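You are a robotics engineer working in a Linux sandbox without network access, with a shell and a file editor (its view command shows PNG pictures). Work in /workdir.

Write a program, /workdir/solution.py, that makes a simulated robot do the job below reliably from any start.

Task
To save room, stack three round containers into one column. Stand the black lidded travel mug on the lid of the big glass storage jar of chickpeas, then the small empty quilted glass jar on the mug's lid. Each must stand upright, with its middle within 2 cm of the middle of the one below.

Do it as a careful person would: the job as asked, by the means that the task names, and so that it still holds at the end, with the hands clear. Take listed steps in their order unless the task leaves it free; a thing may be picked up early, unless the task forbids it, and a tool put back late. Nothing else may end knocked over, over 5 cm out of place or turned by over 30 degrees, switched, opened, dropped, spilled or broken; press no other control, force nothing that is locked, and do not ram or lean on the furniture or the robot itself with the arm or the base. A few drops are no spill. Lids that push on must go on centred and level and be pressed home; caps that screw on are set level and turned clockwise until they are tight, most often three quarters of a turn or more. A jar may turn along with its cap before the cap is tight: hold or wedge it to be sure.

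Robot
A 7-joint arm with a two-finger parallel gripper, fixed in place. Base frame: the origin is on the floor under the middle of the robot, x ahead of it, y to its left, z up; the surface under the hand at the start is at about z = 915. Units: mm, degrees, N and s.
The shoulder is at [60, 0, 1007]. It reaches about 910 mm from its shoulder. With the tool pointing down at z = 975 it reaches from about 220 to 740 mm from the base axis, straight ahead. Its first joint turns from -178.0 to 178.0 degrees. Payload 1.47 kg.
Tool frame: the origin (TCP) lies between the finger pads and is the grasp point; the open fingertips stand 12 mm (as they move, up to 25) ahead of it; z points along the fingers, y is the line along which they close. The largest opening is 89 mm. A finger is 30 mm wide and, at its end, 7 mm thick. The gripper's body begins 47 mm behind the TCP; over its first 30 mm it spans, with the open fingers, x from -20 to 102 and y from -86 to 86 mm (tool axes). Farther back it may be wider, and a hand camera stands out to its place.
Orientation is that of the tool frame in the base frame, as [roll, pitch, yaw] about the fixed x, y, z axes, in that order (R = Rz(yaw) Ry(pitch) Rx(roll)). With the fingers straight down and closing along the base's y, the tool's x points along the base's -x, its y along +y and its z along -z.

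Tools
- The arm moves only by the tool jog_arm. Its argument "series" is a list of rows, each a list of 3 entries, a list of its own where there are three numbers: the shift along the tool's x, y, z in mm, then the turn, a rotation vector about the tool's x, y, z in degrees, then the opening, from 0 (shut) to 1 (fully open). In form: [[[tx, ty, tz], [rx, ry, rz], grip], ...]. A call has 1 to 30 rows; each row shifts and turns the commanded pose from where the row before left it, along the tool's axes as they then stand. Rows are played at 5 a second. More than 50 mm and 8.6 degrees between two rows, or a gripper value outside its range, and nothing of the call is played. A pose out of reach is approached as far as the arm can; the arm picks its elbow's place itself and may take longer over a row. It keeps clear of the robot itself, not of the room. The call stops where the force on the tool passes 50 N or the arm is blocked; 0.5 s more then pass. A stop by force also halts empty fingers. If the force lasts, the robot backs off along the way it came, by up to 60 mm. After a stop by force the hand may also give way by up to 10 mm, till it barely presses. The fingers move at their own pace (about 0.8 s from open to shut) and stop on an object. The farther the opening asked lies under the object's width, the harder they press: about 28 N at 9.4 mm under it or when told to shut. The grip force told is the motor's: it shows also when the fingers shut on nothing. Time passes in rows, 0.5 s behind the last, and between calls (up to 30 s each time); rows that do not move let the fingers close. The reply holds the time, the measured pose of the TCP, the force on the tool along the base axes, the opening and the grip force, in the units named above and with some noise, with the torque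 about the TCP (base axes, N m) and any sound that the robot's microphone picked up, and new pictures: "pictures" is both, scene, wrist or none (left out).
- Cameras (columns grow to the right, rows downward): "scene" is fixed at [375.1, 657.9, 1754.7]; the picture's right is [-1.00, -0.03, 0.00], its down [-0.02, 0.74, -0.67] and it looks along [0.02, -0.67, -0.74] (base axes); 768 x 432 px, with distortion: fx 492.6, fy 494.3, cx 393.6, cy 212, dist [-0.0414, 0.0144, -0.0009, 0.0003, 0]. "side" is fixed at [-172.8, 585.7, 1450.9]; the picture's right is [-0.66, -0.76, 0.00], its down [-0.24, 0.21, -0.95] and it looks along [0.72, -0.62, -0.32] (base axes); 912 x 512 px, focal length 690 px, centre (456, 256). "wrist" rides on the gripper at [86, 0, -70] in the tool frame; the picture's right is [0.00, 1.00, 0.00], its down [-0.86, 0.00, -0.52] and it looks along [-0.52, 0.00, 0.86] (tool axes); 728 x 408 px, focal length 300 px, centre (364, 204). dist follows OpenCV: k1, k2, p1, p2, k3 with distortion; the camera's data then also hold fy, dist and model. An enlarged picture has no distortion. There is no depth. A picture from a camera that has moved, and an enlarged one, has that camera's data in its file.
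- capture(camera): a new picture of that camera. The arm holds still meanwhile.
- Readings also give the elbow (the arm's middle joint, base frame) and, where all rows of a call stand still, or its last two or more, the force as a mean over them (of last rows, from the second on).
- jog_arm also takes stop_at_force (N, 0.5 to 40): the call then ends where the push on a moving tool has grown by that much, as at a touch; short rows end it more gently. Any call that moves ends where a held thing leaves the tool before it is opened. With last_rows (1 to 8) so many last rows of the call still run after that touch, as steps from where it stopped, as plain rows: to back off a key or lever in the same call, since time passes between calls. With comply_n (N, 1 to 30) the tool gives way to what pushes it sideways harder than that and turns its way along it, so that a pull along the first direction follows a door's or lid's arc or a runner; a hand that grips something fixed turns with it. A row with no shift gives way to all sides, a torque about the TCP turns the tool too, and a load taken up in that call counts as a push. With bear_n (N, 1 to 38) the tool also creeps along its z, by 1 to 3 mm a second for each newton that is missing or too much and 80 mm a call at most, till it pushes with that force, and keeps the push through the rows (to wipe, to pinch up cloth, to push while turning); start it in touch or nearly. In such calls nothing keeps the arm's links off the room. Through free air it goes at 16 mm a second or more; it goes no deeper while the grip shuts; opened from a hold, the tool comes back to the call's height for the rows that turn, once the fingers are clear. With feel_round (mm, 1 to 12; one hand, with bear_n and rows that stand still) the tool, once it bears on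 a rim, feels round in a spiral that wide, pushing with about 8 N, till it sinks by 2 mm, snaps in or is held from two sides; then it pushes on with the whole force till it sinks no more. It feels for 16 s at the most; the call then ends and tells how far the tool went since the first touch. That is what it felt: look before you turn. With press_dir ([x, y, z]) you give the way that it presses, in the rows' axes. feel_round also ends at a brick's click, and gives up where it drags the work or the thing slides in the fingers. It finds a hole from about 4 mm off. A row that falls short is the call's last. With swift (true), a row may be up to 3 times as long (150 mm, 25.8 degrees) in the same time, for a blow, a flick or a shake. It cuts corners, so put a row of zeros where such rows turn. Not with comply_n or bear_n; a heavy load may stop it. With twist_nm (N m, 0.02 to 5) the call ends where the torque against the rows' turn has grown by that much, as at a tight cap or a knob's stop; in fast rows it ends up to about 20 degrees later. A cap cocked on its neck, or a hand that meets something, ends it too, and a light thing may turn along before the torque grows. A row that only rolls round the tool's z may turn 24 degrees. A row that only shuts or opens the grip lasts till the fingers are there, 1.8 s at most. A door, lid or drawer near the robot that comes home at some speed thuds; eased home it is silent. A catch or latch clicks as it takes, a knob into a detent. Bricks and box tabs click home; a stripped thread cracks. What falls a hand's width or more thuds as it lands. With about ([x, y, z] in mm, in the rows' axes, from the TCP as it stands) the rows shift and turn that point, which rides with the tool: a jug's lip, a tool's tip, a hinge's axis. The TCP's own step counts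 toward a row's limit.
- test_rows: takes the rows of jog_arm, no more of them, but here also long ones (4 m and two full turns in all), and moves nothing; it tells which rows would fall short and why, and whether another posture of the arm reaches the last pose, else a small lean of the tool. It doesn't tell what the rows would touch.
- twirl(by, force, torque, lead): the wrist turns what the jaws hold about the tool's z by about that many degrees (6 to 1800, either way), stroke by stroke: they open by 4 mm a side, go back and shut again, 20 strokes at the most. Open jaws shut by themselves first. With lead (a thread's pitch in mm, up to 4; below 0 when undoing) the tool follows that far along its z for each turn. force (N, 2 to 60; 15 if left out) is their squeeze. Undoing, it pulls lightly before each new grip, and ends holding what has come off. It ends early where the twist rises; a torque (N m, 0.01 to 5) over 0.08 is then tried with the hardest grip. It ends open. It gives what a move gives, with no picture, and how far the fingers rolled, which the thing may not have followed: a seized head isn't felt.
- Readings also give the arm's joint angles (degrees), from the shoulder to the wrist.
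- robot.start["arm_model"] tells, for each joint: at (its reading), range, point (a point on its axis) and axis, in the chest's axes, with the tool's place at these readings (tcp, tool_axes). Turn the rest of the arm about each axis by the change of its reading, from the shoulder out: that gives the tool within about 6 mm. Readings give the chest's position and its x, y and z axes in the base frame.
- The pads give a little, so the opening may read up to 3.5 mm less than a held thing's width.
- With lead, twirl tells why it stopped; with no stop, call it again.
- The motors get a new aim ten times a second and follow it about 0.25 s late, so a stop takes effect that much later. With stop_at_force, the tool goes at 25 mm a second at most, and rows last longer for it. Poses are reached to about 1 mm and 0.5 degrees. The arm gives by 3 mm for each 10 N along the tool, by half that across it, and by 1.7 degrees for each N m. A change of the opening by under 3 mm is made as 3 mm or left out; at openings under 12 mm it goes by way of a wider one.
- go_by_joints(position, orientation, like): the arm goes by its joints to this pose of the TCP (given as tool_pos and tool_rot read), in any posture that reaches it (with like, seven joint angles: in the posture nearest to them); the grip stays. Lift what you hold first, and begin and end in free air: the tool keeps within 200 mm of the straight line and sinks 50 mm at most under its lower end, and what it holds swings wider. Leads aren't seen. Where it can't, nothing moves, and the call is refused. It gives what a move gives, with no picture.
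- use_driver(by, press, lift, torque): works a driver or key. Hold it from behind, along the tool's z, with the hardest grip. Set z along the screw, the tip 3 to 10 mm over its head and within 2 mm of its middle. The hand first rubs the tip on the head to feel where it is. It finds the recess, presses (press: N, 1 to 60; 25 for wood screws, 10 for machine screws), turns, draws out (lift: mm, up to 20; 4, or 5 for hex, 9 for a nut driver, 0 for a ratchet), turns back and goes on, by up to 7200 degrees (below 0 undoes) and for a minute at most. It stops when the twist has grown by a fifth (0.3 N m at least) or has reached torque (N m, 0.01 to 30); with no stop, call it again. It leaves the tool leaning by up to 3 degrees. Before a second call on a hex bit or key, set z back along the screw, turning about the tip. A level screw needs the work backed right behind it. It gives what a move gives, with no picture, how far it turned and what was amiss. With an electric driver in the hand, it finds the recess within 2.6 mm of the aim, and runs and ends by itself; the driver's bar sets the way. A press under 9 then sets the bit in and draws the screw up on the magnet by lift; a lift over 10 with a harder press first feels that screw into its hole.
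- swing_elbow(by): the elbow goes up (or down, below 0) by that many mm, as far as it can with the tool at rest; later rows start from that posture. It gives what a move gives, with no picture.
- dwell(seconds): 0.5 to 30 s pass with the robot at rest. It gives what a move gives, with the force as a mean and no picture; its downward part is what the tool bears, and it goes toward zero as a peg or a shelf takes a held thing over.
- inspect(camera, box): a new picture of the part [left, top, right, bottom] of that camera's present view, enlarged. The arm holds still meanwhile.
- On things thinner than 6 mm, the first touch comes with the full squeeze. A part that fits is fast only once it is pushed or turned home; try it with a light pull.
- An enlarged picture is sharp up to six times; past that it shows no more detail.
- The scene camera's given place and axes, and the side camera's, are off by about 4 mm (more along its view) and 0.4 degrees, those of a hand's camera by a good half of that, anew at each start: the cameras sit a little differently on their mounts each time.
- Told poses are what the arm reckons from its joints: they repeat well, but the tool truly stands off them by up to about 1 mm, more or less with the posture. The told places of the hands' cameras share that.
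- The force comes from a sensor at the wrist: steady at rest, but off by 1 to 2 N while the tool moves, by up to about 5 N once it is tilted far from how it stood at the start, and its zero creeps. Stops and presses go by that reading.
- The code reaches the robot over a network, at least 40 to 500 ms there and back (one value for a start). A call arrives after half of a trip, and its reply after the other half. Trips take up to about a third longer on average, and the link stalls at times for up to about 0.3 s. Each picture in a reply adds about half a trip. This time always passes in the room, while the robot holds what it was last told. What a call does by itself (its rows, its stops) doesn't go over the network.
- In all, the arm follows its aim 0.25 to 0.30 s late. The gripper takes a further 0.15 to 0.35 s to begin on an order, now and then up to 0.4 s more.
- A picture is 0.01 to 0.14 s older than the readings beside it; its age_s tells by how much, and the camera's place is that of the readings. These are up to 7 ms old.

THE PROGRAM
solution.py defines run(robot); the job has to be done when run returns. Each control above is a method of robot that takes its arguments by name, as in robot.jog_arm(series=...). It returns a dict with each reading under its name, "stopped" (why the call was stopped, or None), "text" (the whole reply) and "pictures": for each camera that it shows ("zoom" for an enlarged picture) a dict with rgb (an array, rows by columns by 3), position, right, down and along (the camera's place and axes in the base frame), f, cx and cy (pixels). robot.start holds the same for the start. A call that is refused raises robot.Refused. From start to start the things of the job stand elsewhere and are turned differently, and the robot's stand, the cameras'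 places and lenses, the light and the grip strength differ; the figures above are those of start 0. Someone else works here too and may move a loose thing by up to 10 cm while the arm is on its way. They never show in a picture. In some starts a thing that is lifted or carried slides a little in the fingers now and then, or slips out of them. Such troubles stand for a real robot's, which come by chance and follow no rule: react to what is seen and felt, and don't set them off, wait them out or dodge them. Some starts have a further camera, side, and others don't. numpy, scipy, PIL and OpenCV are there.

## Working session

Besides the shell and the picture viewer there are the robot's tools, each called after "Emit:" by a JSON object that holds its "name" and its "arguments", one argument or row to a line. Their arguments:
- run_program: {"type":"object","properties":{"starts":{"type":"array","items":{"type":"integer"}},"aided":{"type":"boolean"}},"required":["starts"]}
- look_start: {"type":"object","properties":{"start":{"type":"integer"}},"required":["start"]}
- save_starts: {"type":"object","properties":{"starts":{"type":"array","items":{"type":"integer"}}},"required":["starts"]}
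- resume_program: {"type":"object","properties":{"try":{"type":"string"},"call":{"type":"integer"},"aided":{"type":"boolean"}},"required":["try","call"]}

Start 0 reads:
t: 0.0
tool_pos: [310.3, 78.6, 1280.6]
tool_rot: [180.0, 0.1, -179.9]
force: [0.0, 0.0, 0.0]
moment: [0.0, 0.0, 0.0]
width: 88.7
grasp_force: 0.0
joint angles: [80.5, -34.0, -29.2, 85.1, -19.2, 123.8, -135.5]
elbow: [63.8, -127.9, 1276.0]
chest position: [-0.2, -0.1, 1007.0]
chest axes: [[1.0, 0.0, 0.0], [0.0, 1.0, 0.0], [0.0, 0.0, 1.0]]
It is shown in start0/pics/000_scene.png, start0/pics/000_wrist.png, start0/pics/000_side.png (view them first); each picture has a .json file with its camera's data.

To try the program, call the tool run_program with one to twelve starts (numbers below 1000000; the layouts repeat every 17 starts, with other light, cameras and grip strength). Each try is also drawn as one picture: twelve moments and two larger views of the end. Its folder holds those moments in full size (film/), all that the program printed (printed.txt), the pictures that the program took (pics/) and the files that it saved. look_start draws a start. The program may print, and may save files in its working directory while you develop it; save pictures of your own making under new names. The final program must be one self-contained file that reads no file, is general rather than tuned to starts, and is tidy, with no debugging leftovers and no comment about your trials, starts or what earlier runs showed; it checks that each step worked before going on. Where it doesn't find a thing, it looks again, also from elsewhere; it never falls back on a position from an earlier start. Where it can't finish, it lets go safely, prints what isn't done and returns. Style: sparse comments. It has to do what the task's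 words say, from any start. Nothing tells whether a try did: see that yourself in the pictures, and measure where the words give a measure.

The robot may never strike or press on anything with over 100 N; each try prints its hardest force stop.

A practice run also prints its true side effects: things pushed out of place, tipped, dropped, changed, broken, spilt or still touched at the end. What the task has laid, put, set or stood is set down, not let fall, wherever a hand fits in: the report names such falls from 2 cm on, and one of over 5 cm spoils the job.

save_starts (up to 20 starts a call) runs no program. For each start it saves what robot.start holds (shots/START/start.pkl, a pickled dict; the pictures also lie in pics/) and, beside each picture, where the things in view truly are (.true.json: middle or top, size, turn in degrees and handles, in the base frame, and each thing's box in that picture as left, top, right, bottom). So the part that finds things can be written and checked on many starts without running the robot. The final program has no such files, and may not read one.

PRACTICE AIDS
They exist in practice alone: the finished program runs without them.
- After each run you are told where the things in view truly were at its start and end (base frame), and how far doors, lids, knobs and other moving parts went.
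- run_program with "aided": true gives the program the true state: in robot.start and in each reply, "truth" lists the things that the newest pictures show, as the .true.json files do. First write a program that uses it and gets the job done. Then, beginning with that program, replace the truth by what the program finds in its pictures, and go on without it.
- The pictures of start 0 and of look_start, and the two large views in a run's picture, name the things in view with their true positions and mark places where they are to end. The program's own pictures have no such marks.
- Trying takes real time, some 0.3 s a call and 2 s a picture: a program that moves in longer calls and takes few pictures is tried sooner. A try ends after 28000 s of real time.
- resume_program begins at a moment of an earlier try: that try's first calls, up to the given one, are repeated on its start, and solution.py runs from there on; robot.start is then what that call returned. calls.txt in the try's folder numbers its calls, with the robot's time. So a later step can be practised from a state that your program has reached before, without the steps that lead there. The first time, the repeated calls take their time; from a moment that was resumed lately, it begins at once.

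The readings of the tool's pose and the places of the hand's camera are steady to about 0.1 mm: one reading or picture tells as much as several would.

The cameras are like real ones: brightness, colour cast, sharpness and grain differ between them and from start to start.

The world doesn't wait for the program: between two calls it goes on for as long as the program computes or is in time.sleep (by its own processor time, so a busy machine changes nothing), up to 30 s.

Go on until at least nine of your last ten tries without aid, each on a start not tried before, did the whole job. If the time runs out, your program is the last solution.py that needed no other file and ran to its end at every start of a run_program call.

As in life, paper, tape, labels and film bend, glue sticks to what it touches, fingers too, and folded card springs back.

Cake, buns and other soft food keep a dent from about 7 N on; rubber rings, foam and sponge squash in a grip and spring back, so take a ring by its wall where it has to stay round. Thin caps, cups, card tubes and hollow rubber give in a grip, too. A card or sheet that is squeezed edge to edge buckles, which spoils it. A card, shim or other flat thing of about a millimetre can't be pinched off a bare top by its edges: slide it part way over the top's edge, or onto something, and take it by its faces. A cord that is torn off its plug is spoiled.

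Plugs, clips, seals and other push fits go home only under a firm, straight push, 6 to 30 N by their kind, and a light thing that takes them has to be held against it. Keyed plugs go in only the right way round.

```bash
cd /workdir; ls -laR . | head -50; cat start0/pics/*.json; nproc; python3 -c "import cv2,scipy,numpy;print(cv2.__version__,scipy.__version__,numpy.__version__)"; pip list 2>/dev/null
```

```text
.:
total 16
drwxr-xr-x  4 agent agent 4096 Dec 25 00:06 .
drwxr-xr-x 22 root  root  4096 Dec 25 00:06 ..
drwxr-xr-x  2 agent agent 4096 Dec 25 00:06 pics
drwxr-xr-x  3 agent agent 4096 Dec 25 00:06 start0

./pics:
total 8
drwxr-xr-x 2 agent agent 4096 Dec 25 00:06 .
drwxr-xr-x 4 agent agent 4096 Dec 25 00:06 ..

./start0:
total 12
drwxr-xr-x 3 agent agent 4096 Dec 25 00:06 .
drwxr-xr-x 4 agent agent 4096 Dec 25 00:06 ..
drwxr-xr-x 2 agent agent 4096 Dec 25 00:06 pics

./start0/pics:
total 1376
drwxr-xr-x 2 agent agent   4096 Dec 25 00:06 .
drwxr-xr-x 3 agent agent   4096 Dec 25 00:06 ..
-rw-r--r-- 1 agent agent    275 Jan  1  1970 000_scene.json
-rw-r--r-- 1 agent agent 486477 Jan  1  1970 000_scene.png
-rw-r--r-- 1 agent agent    195 Jan  1  1970 000_side.json
-rw-r--r-- 1 agent agent 552126 Jan  1  1970 000_side.png
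-rw-r--r-- 1 agent agent    191 Jan  1  1970 000_wrist.json
-rw-r--r-- 1 agent agent 346048 Jan  1  1970 000_wrist.png
{"position": [375.1, 657.9, 1754.7], "right": [-0.9995, -0.0323, 0.0], "down": [-0.024, 0.7427, -0.6692], "along": [0.0216, -0.6688, -0.7431], "f": 492.6, "cx": 393.6, "cy": 212.0, "fy": 494.3, "dist": [-0.0414, 0.0144, -0.0009, 0.0003, 0], "model": "radial", "age_s": 0.084}{"position": [-172.8, 585.7, 1450.9], "right": [-0.6555, -0.7552, 0.0], "down": [-0.2419, 0.21, -0.9473], "along": [0.7154, -0.621, -0.3203], "f": 689.5, "cx": 456.0, "cy": 256.0, "age_s": 0.088}{"position": [224.4, 78.2, 1351.3], "right": [-0.0025, 1.0, 0.0008], "down": [0.8556, 0.0017, 0.5176], "along": [0.5176, 0.002, -0.8556], "f": 299.9, "cx": 364.0, "cy": 204.0, "age_s": 0.028}2
4.12.0 1.16.1 2.3.5
```

View /workdir/start0/pics/000_scene.png

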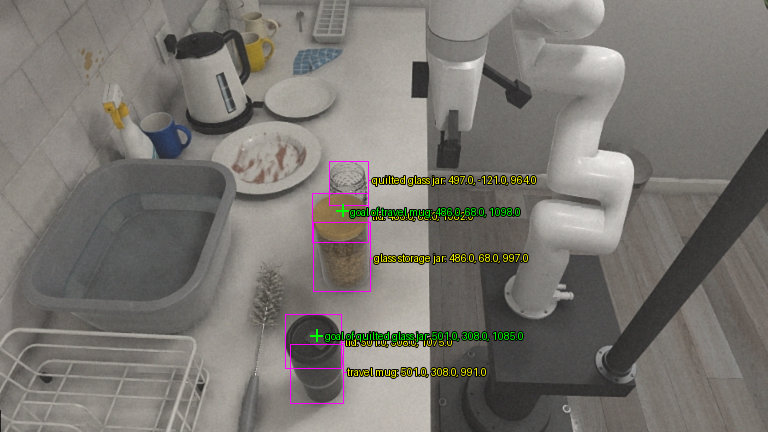

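View /workdir/start0/pics/000_wrist.png

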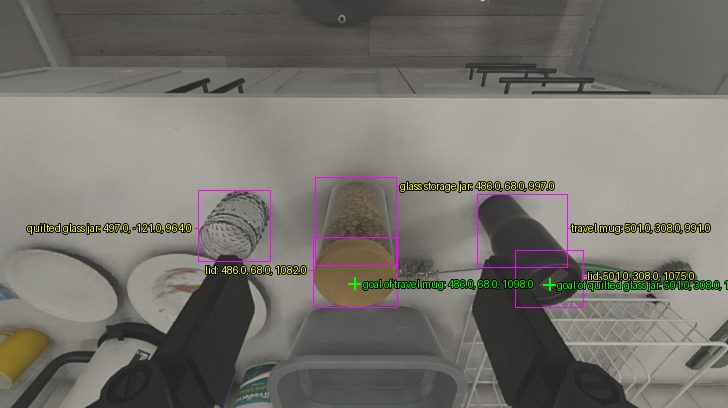

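View /workdir/start0/pics/000_side.png

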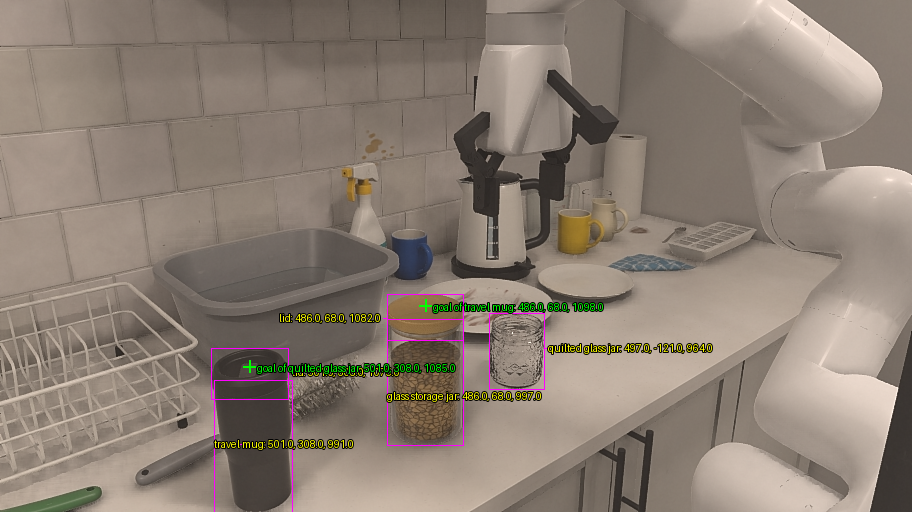

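Emit:
{"name": "save_starts", "arguments": {
  "starts": [0,1,2,3,4,5,6,7,8,9,10,11,12,13,14,15,16]
}}

```text
shots/0: start.pkl, pics/000_scene.true.json, pics/000_wrist.true.json, pics/000_side.true.json
shots/1: start.pkl, pics/000_scene.true.json, pics/000_wrist.true.json, pics/000_side.true.json
shots/2: start.pkl, pics/000_scene.true.json, pics/000_wrist.true.json, pics/000_side.true.json
shots/3: start.pkl, pics/000_scene.true.json, pics/000_wrist.true.json, pics/000_side.true.json
shots/4: start.pkl, pics/000_scene.true.json, pics/000_wrist.true.json, pics/000_side.true.json
shots/5: start.pkl, pics/000_scene.true.json, pics/000_wrist.true.json, pics/000_side.true.json
shots/6: start.pkl, pics/000_scene.true.json, pics/000_wrist.true.json, pics/000_side.true.json
shots/7: start.pkl, pics/000_scene.true.json, pics/000_wrist.true.json, pics/000_side.true.json
shots/8: start.pkl, pics/000_scene.true.json, pics/000_wrist.true.json, pics/000_side.true.json
shots/9: start.pkl, pics/000_scene.true.json, pics/000_wrist.true.json, pics/000_side.true.json
shots/10: start.pkl, pics/000_scene.true.json, pics/000_wrist.true.json, pics/000_side.true.json
shots/11: start.pkl, pics/000_scene.true.json, pics/000_wrist.true.json, pics/000_side.true.json
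shots/12: start.pkl, pics/000_scene.true.json, pics/000_wrist.true.json, pics/000_side.true.json
shots/13: start.pkl, pics/000_scene.true.json, pics/000_wrist.true.json, pics/000_side.true.json
shots/14: start.pkl, pics/000_scene.true.json, pics/000_wrist.true.json, pics/000_side.true.json
shots/15: start.pkl, pics/000_scene.true.json, pics/000_wrist.true.json, pics/000_side.true.json
shots/16: start.pkl, pics/000_scene.true.json, pics/000_wrist.true.json, pics/000_side.true.json
```

```bash
cd /workdir; ls shots/1/pics; cat shots/0/pics/000_scene.true.json; echo; python3 -c "
import pickle
s=pickle.load(open('shots/0/start.pkl','rb'))
for k,v in s.items():
    if k=='pictures':
        for c,p in v.items(): print(c,{a:(b.shape if a=='rgb' else b) for a,b in p.items()})
    else: print(k,v)
"
```

```text
000_scene.json
000_scene.png
000_scene.true.json
000_side.json
000_side.png
000_side.true.json
000_wrist.json
000_wrist.png
000_wrist.true.json
{"time_s": 0.0, "things": [{"name": "travel mug", "centre": [501.0, 308.0, 991.0], "size": [80.0, 78.0, 153.0], "yaw": -121.0, "tilt": 0, "foot_top_z": [915.0, 1068.0], "box": [290, 344, 343, 403]}, {"name": "glass storage jar", "centre": [486.0, 68.0, 997.0], "size": [100.0, 100.0, 164.0], "yaw": 149.0, "tilt": 0, "foot_top_z": [915.0, 1079.0], "box": [313, 222, 370, 291]}, {"name": "quilted glass jar", "centre": [497.0, -121.0, 964.0], "size": [81.0, 79.0, 98.0], "yaw": 165.0, "tilt": 0, "foot_top_z": [915.0, 1013.0], "box": [329, 161, 368, 205]}, {"name": "lid", "centre": [486.0, 68.0, 1082.0], "size": [100.0, 100.0, 25.0], "yaw": 149.0, "tilt": 0, "foot_top_z": [1069.0, 1095.0], "box": [312, 193, 368, 242]}, {"name": "lid", "centre": [501.0, 308.0, 1075.0], "size": [82.0, 82.0, 30.0], "yaw": -121.0, "tilt": 0, "foot_top_z":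 [1060.0, 1090.0], "box": [285, 314, 341, 368]}]}
stopped None
text t: 0.0
tool_pos: [310.3, 78.6, 1280.6]
tool_rot: [180.0, 0.1, -179.9]
force: [0.0, 0.0, 0.0]
moment: [0.0, 0.0, 0.0]
width: 88.7
grasp_force: 0.0
joint angles: [80.5, -34.0, -29.2, 85.1, -19.2, 123.8, -135.5]
elbow: [63.8, -127.9, 1276.0]
chest position: [-0.2, -0.1, 1007.0]
chest axes: [[1.0, 0.0, 0.0], [0.0, 1.0, 0.0], [0.0, 0.0, 1.0]]
t 0.0
tool_pos [310.3, 78.6, 1280.6]
tool_rot [180.0, 0.1, -179.9]
force [0.0, 0.0, 0.0]
moment [0.0, 0.0, 0.0]
width 88.7
grasp_force 0.0
joint angles [80.5, -34.0, -29.2, 85.1, -19.2, 123.8, -135.5]
elbow [63.8, -127.9, 1276.0]
chest position [-0.2, -0.1, 1007.0]
chest axes [[1.0, 0.0, 0.0], [0.0, 1.0, 0.0], [0.0, 0.0, 1.0]]
scene {'position': array([ 375.1,  657.9, 1754.7]), 'right': array([-0.9995, -0.0323,  0.    ]), 'down': array([-0.024 ,  0.7427, -0.6692]), 'along': array([ 0.0216, -0.6688, -0.7431]), 'f': 492.6, 'cx': 393.6, 'cy': 212.0, 'fy': 494.3, 'dist': array([-0.0414,  0.0144, -0.0009,  0.0003,  0.    ]), 'model': 'radial', 'age_s': 0.084, 'rgb': (432, 768, 3)}
wrist {'position': array([ 224.4,   78.2, 1351.3]), 'right': array([-2.5e-03,  1.0e+00,  8.0e-04]), 'down': array([0.8556, 0.0017, 0.5176]), 'along': array([ 0.5176,  0.002 , -0.8556]), 'f': 299.9, 'cx': 364.0, 'cy': 204.0, 'age_s': 0.028, 'rgb': (408, 728, 3)}
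side {'position': array([-172.8,  585.7, 1450.9]), 'right': array([-0.6555, -0.7552,  0.    ]), 'down': array([-0.2419,  0.21  , -0.9473]), 'along': array([ 0.7154, -0.621 , -0.3203]), 'f': 689.5, 'cx': 456.0, 'cy': 256.0, 'age_s': 0.088, 'rgb': (512, 912, 3)}
arm_model {'at': [80.48, -33.96, -29.21, 85.07, -19.2, 123.8, -135.47], 'range': [[-175.0, 175.0], [-116.0, 118.0], [-175.0, 175.0], [-3.0, 181.0], [-175.0, 175.0], [-95.0, 178.0], [-175.0, 175.0]], 'point': [[60.0, 0.0, 0.0], [60.0, 0.0, 0.0], [32.9, -161.4, 243.0], [64.5, -128.2, 268.6], [255.7, 24.9, 520.2], [255.7, 24.9, 520.2], [309.9, 78.3, 423.3]], 'axis': [[0.0, 0.0, 1.0], [-0.9862, 0.1654, 0.0], [-0.0924, -0.551, 0.8294], [-0.7939, 0.5436, 0.2727], [0.5909, 0.5835, 0.5571], [-0.7024, 0.7117, -0.0005], [0.001, 0.0003, -1.0]], 'slides': [False, False, False, False, False, False, False], 'tcp': [310.1, 78.4, 273.5], 'tool_axes': [[-1.0, -0.0016, -0.001], [-0.0016, 1.0, 0.0003], [0.001, 0.0003, -1.0]]}
```

```bash
cd /workdir; python3 -c "
import pickle,json,numpy as np,cv2
for i in range(17):
    s=pickle.load(open(f'shots/{i}/start.pkl','rb'))
    print(i,s['tool_pos'],s['tool_rot'],s['joint angles'],s['chest position'],s['width'],list(s['pictures']), s['pictures']['scene']['position'],s['pictures']['scene']['rgb'].shape,s['pictures']['wrist']['f'],s['arm_model']['point'][0])
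    seen={}
    for c in s['pictures']:
        for t in json.load(open(f'shots/{i}/pics/000_{c}.true.json'))['things']:
            seen[(t['name'],tuple(t['centre']))]=t
    for t in seen.values(): print('    ',t['name'],t['centre'],t['size'],t['yaw'],t['foot_top_z'])
for c in ['scene','wrist','side']:
    ims=[]
    for i in range(17):
        s=pickle.load(open(f'shots/{i}/start.pkl','rb'))
        if c in s['pictures']:
            im=cv2.resize(s['pictures'][c]['rgb'][:,:,::-1],(640,360),interpolation=cv2.INTER_AREA); cv2.putText(im,str(i),(5,25),0,0.8,(0,0,255),2); ims.append(im)
    while len(ims)%9: ims.append(ims[0]*0)
    for k in range(len(ims)//9):
        cv2.imwrite(f'pics/m_{c}{k}.jpg',np.vstack([np.hstack(ims[k*9+r*3:k*9+r*3+3]) for r in range(3)]))
"
```

```text
0 [310.3, 78.6, 1280.6] [180.0, 0.1, -179.9] [80.5, -34.0, -29.2, 85.1, -19.2, 123.8, -135.5] [-0.2, -0.1, 1007.0] 88.7 ['scene', 'wrist', 'side'] [ 375.1  657.9 1754.7] (432, 768, 3) 299.9 [60.0, 0.0, 0.0]
     travel mug [501.0, 308.0, 991.0] [80.0, 78.0, 153.0] -121.0 [915.0, 1068.0]
     glass storage jar [486.0, 68.0, 997.0] [100.0, 100.0, 164.0] 149.0 [915.0, 1079.0]
     quilted glass jar [497.0, -121.0, 964.0] [81.0, 79.0, 98.0] 165.0 [915.0, 1013.0]
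     lid [486.0, 68.0, 1082.0] [100.0, 100.0, 25.0] 149.0 [1069.0, 1095.0]
     lid [501.0, 308.0, 1075.0] [82.0, 82.0, 30.0] -121.0 [1060.0, 1090.0]
1 [281.0, -154.2, 1279.5] [180.0, -0.1, 179.9] [-37.9, -24.0, 1.8, 85.8, 0.7, 118.3, 144.1] [-0.2, 0.0, 1007.0] 88.9 ['scene', 'wrist', 'side'] [ 951.9  525.9 1646.4] (432, 768, 3) 299.9 [60.0, 0.0, 0.0]
     travel mug [458.0, 302.0, 991.0] [80.0, 78.0, 153.0] -15.0 [915.0, 1068.0]
     glass storage jar [593.0, -13.0, 997.0] [100.0, 100.0, 164.0] 20.0 [915.0, 1079.0]
     quilted glass jar [518.0, -335.0, 964.0] [81.0, 79.0, 98.0] 13.0 [915.0, 1013.0]
     lid [593.0, -13.0, 1082.0] [100.0, 100.0, 25.0] 20.0 [1069.0, 1095.0]
2 [288.6, 139.1, 1279.5] [-179.9, -0.1, -179.9] [62.7, -26.3, -17.0, 85.7, -8.6, 119.4, -137.0] [0.0, -0.1, 1006.9] 88.8 ['scene', 'wrist', 'side'] [ 577.8  446.  1931.6] (432, 768, 3) 299.9 [60.0, 0.0, 0.0]
     travel mug [516.0, 251.0, 991.0] [80.0, 78.0, 153.0] 30.0 [915.0, 1068.0]
     glass storage jar [510.0, -57.0, 997.0] [100.0, 100.0, 164.0] -81.0 [915.0, 1079.0]
     quilted glass jar [611.0, -388.0, 964.0] [81.0, 79.0, 98.0] -70.0 [915.0, 1013.0]
     lid [516.0, 251.0, 1075.0] [82.0, 82.0, 30.0] 30.0 [1060.0, 1090.0]
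     lid [510.0, -57.0, 1082.0] [100.0, 100.0, 25.0] -81.0 [1069.0, 1095.0]
3 [316.4, -50.7, 1280.0] [180.0, 0.0, 179.9] [-90.9, -39.8, 32.3, 84.1, 25.8, 128.1, 131.7] [-0.3, 0.1, 1007.2] 88.9 ['scene', 'wrist', 'side'] [ 655.5 -836.1 2106.8] (432, 768, 3) 299.9 [60.0, 0.0, 0.0]
     travel mug [559.0, 124.0, 991.0] [80.0, 78.0, 153.0] -19.0 [915.0, 1068.0]
     glass storage jar [528.0, -43.0, 997.0] [100.0, 100.0, 164.0] -8.0 [915.0, 1079.0]
     quilted glass jar [472.0, -397.0, 964.0] [81.0, 79.0, 98.0] -117.0 [915.0, 1013.0]
     lid [528.0, -43.0, 1082.0] [100.0, 100.0, 25.0] -8.0 [1069.0, 1095.0]
     lid [559.0, 124.0, 1075.0] [82.0, 82.0, 30.0] -19.0 [1060.0, 1090.0]
4 [348.5, 157.5, 1280.0] [180.0, 0.0, 180.0] [65.0, -16.0, -25.6, 77.0, -7.6, 117.2, -143.2] [0.1, -0.1, 1007.0] 88.8 ['scene', 'wrist', 'side'] [ 554.7  572.2 1771.5] (432, 768, 3) 299.9 [60.0, 0.0, 0.0]
     travel mug [429.0, 263.0, 991.0] [80.0, 78.0, 153.0] -79.0 [915.0, 1068.0]
     glass storage jar [583.0, 47.0, 997.0] [100.0, 100.0, 164.0] 124.0 [915.0, 1079.0]
     quilted glass jar [498.0, -154.0, 964.0] [81.0, 79.0, 98.0] 127.0 [915.0, 1013.0]
     lid [429.0, 263.0, 1075.0] [82.0, 82.0, 30.0] -79.0 [1060.0, 1090.0]
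     lid [583.0, 47.0, 1082.0] [100.0, 100.0, 25.0] 124.0 [1069.0, 1095.0]
5 [185.0, -261.5, 1311.6] [-180.0, 0.0, -180.0] [-57.7, -15.6, -4.5, 71.7, -1.5, 123.8, 117.2] [-0.0, -0.1, 1006.9] 88.8 ['scene', 'wrist', 'side'] [ 344.8  444.4 1770. ] (432, 768, 3) 299.9 [60.0, 0.0, 0.0]
     travel mug [365.0, 62.0, 991.0] [80.0, 78.0, 153.0] 146.0 [915.0, 1068.0]
     glass storage jar [514.0, -97.0, 997.0] [100.0, 100.0, 164.0] 84.0 [915.0, 1079.0]
     quilted glass jar [390.0, -331.0, 964.0] [81.0, 79.0, 98.0] 50.0 [915.0, 1013.0]
     lid [514.0, -97.0, 1082.0] [100.0, 100.0, 25.0] 84.0 [1069.0, 1095.0]
     lid [365.0, 62.0, 1075.0] [82.0, 82.0, 30.0] 146.0 [1060.0, 1090.0]
6 [300.5, 110.0, 1325.1] [-179.9, -0.1, -180.0] [69.5, -20.4, -25.3, 69.3, -11.1, 128.9, -141.4] [0.1, -0.1, 1007.0] 88.8 ['scene', 'wrist', 'side'] [ 737.  -804.1 2108.5] (432, 768, 3) 299.9 [60.0, 0.0, 0.0]
     travel mug [399.0, 237.0, 991.0] [80.0, 78.0, 153.0] 5.0 [915.0, 1068.0]
     glass storage jar [462.0, 13.0, 997.0] [100.0, 100.0, 164.0] -161.0 [915.0, 1079.0]
     quilted glass jar [415.0, -412.0, 964.0] [81.0, 79.0, 98.0] -103.0 [915.0, 1013.0]
     lid [399.0, 237.0, 1075.0] [82.0, 82.0, 30.0] 5.0 [1060.0, 1090.0]
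     lid [462.0, 13.0, 1082.0] [100.0, 100.0, 25.0] -161.0 [1069.0, 1095.0]
7 [308.2, -87.5, 1279.9] [-180.0, 0.0, 180.0] [-104.6, -41.7, 32.9, 83.5, 28.2, 129.8, 120.1] [-0.0, 0.1, 1006.8] 88.8 ['scene', 'wrist', 'side'] [ 618.4  799.7 1966.5] (432, 768, 3) 299.9 [60.0, 0.0, 0.0]
     travel mug [502.0, 175.0, 991.0] [80.0, 78.0, 153.0] -6.0 [915.0, 1068.0]
     glass storage jar [528.0, -10.0, 997.0] [100.0, 100.0, 164.0] -3.0 [915.0, 1079.0]
     quilted glass jar [546.0, -212.0, 964.0] [81.0, 79.0, 98.0] 140.0 [915.0, 1013.0]
     lid [528.0, -10.0, 1082.0] [100.0, 100.0, 25.0] -3.0 [1069.0, 1095.0]
     lid [502.0, 175.0, 1075.0] [82.0, 82.0, 30.0] -6.0 [1060.0, 1090.0]
8 [355.3, -142.3, 1279.9] [180.0, 0.0, 180.0] [-39.6, -14.2, 10.0, 77.3, 2.7, 116.7, 151.3] [0.0, 0.1, 1006.9] 88.8 ['scene', 'wrist', 'side'] [  62.9  321.3 1778.7] (432, 768, 3) 299.9 [60.0, 0.0, 0.0]
     travel mug [474.0, 105.0, 991.0] [80.0, 78.0, 153.0] 2.0 [915.0, 1068.0]
     glass storage jar [481.0, -10.0, 997.0] [100.0, 100.0, 164.0] -6.0 [915.0, 1079.0]
     quilted glass jar [590.0, -217.0, 964.0] [81.0, 79.0, 98.0] 167.0 [915.0, 1013.0]
     lid [481.0, -10.0, 1082.0] [100.0, 100.0, 25.0] -6.0 [1069.0, 1095.0]
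     lid [474.0, 105.0, 1075.0] [82.0, 82.0, 30.0] 2.0 [1060.0, 1090.0]
9 [319.3, 26.6, 1279.8] [180.0, -0.1, -180.0] [65.2, -33.1, -28.0, 85.5, -17.8, 123.2, -148.8] [0.0, 0.0, 1007.0] 88.7 ['scene', 'wrist', 'side'] [ 306.  -536.2 1715. ] (432, 768, 3) 299.9 [60.0, 0.0, 0.0]
     travel mug [469.0, 242.0, 991.0] [80.0, 78.0, 153.0] 126.0 [915.0, 1068.0]
     glass storage jar [509.0, 73.0, 997.0] [100.0, 100.0, 164.0] -155.0 [915.0, 1079.0]
     quilted glass jar [451.0, -171.0, 964.0] [81.0, 79.0, 98.0] -76.0 [915.0, 1013.0]
     lid [509.0, 73.0, 1082.0] [100.0, 100.0, 25.0] -155.0 [1069.0, 1095.0]
     lid [469.0, 242.0, 1075.0] [82.0, 82.0, 30.0] 126.0 [1060.0, 1090.0]
10 [319.1, 30.9, 1307.6] [180.0, 0.0, 179.9] [93.6, -36.7, -34.2, 74.4, -27.8, 133.8, -135.0] [-0.1, -0.1, 1007.2] 88.8 ['scene', 'wrist', 'side'] [  67.6  498.3 1795.2] (432, 768, 3) 299.9 [60.0, 0.0, 0.0]
     travel mug [472.0, 342.0, 991.0] [80.0, 78.0, 153.0] 127.0 [915.0, 1068.0]
     glass storage jar [542.0, 113.0, 997.0] [100.0, 100.0, 164.0] 179.0 [915.0, 1079.0]
     quilted glass jar [554.0, -4.0, 964.0] [81.0, 79.0, 98.0] -80.0 [915.0, 1013.0]
     lid [542.0, 113.0, 1082.0] [100.0, 100.0, 25.0] 179.0 [1069.0, 1095.0]
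     lid [472.0, 342.0, 1075.0] [82.0, 82.0, 30.0] 127.0 [1060.0, 1090.0]
11 [261.1, 185.7, 1317.9] [180.0, 0.0, -180.0] [43.2, -17.1, -0.3, 71.6, -0.1, 125.5, -137.1] [0.1, -0.0, 1007.1] 88.8 ['scene', 'wrist', 'side'] [ 672.8  961.  1978.1] (432, 768, 3) 299.9 [60.0, 0.0, 0.0]
     travel mug [378.0, 351.0, 991.0] [80.0, 78.0, 153.0] -128.0 [915.0, 1068.0]
     glass storage jar [474.0, 53.0, 997.0] [100.0, 100.0, 164.0] 100.0 [915.0, 1079.0]
     quilted glass jar [499.0, -293.0, 964.0] [81.0, 79.0, 98.0] 14.0 [915.0, 1013.0]
     lid [378.0, 351.0, 1075.0] [82.0, 82.0, 30.0] -128.0 [1060.0, 1090.0]
     lid [474.0, 53.0, 1082.0] [100.0, 100.0, 25.0] 100.0 [1069.0, 1095.0]
12 [308.7, 212.1, 1279.5] [-179.9, -0.1, 179.7] [40.9, -14.1, -0.3, 77.5, -0.1, 116.7, -139.2] [-0.1, -0.1, 1007.1] 88.7 ['scene', 'wrist', 'side'] [ 185.8 -623.6 2099.1] (432, 768, 3) 299.9 [60.0, 0.0, 0.0]
     travel mug [408.0, 273.0, 991.0] [80.0, 78.0, 153.0] -103.0 [915.0, 1068.0]
     glass storage jar [430.0, 129.0, 997.0] [100.0, 100.0, 164.0] -65.0 [915.0, 1079.0]
     quilted glass jar [443.0, -132.0, 964.0] [81.0, 79.0, 98.0] 151.0 [915.0, 1013.0]
     lid [408.0, 273.0, 1075.0] [82.0, 82.0, 30.0] -103.0 [1060.0, 1090.0]
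     lid [430.0, 129.0, 1082.0] [100.0, 100.0, 25.0] -65.0 [1069.0, 1095.0]
13 [311.4, 76.1, 1279.8] [-180.0, 0.0, 180.0] [63.6, -29.8, -23.7, 85.8, -13.4, 121.1, -144.2] [-0.1, 0.3, 1007.0] 88.9 ['scene', 'wrist', 'side'] [ 865.4  594.6 1656.3] (432, 768, 3) 299.9 [60.0, 0.0, 0.0]
     travel mug [424.0, 248.0, 991.0] [80.0, 78.0, 153.0] 24.0 [915.0, 1068.0]
     glass storage jar [651.0, -41.0, 997.0] [100.0, 100.0, 164.0] 12.0 [915.0, 1079.0]
     quilted glass jar [413.0, -51.0, 964.0] [81.0, 79.0, 98.0] 151.0 [915.0, 1013.0]
     lid [424.0, 248.0, 1075.0] [82.0, 82.0, 30.0] 24.0 [1060.0, 1090.0]
     lid [651.0, -41.0, 1082.0] [100.0, 100.0, 25.0] 12.0 [1069.0, 1095.0]
14 [317.6, -45.0, 1280.0] [-179.9, 0.0, -180.0] [-107.1, -47.1, 32.1, 82.4, 33.2, 134.8, 120.8] [0.1, -0.1, 1007.0] 88.8 ['scene', 'wrist', 'side'] [ 783.1  593.1 1608.8] (432, 768, 3) 299.9 [60.0, 0.0, 0.0]
     travel mug [517.0, 187.0, 991.0] [80.0, 78.0, 153.0] 44.0 [915.0, 1068.0]
     glass storage jar [669.0, 2.0, 997.0] [100.0, 100.0, 164.0] 152.0 [915.0, 1079.0]
     quilted glass jar [548.0, -189.0, 964.0] [81.0, 79.0, 98.0] 132.0 [915.0, 1013.0]
     lid [517.0, 187.0, 1075.0] [82.0, 82.0, 30.0] 44.0 [1060.0, 1090.0]
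     lid [669.0, 2.0, 1082.0] [100.0, 100.0, 25.0] 152.0 [1069.0, 1095.0]
15 [295.9, 122.7, 1330.5] [-179.8, 0.0, -180.0] [72.1, -18.9, -25.8, 66.9, -10.8, 129.9, -139.4] [0.0, 0.1, 1006.9] 88.8 ['scene', 'wrist', 'side'] [ -38.3  655.3 1635.4] (432, 768, 3) 299.9 [60.0, 0.0, 0.0]
     travel mug [499.0, 372.0, 991.0] [80.0, 78.0, 153.0] -7.0 [915.0, 1068.0]
     glass storage jar [435.0, 37.0, 997.0] [100.0, 100.0, 164.0] -160.0 [915.0, 1079.0]
     quilted glass jar [413.0, -117.0, 964.0] [81.0, 79.0, 98.0] -26.0 [915.0, 1013.0]
     lid [435.0, 37.0, 1082.0] [100.0, 100.0, 25.0] -160.0 [1069.0, 1095.0]
     lid [499.0, 372.0, 1075.0] [82.0, 82.0, 30.0] -7.0 [1060.0, 1090.0]
16 [234.9, 218.0, 1280.0] [-180.0, 0.0, -180.0] [50.5, -22.4, 0.5, 84.4, 0.2, 117.9, -129.0] [-0.0, 0.0, 1006.9] 88.8 ['scene', 'wrist', 'side'] [ 524.3  529.3 1860.4] (432, 768, 3) 299.9 [60.0, 0.0, 0.0]
     travel mug [500.0, 307.0, 991.0] [80.0, 78.0, 153.0] 109.0 [915.0, 1068.0]
     glass storage jar [431.0, -40.0, 997.0] [100.0, 100.0, 164.0] -159.0 [915.0, 1079.0]
     quilted glass jar [431.0, -316.0, 964.0] [81.0, 79.0, 98.0] 63.0 [915.0, 1013.0]
     lid [500.0, 307.0, 1075.0] [82.0, 82.0, 30.0] 109.0 [1060.0, 1090.0]
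     lid [431.0, -40.0, 1082.0] [100.0, 100.0, 25.0] -159.0 [1069.0, 1095.0]
```

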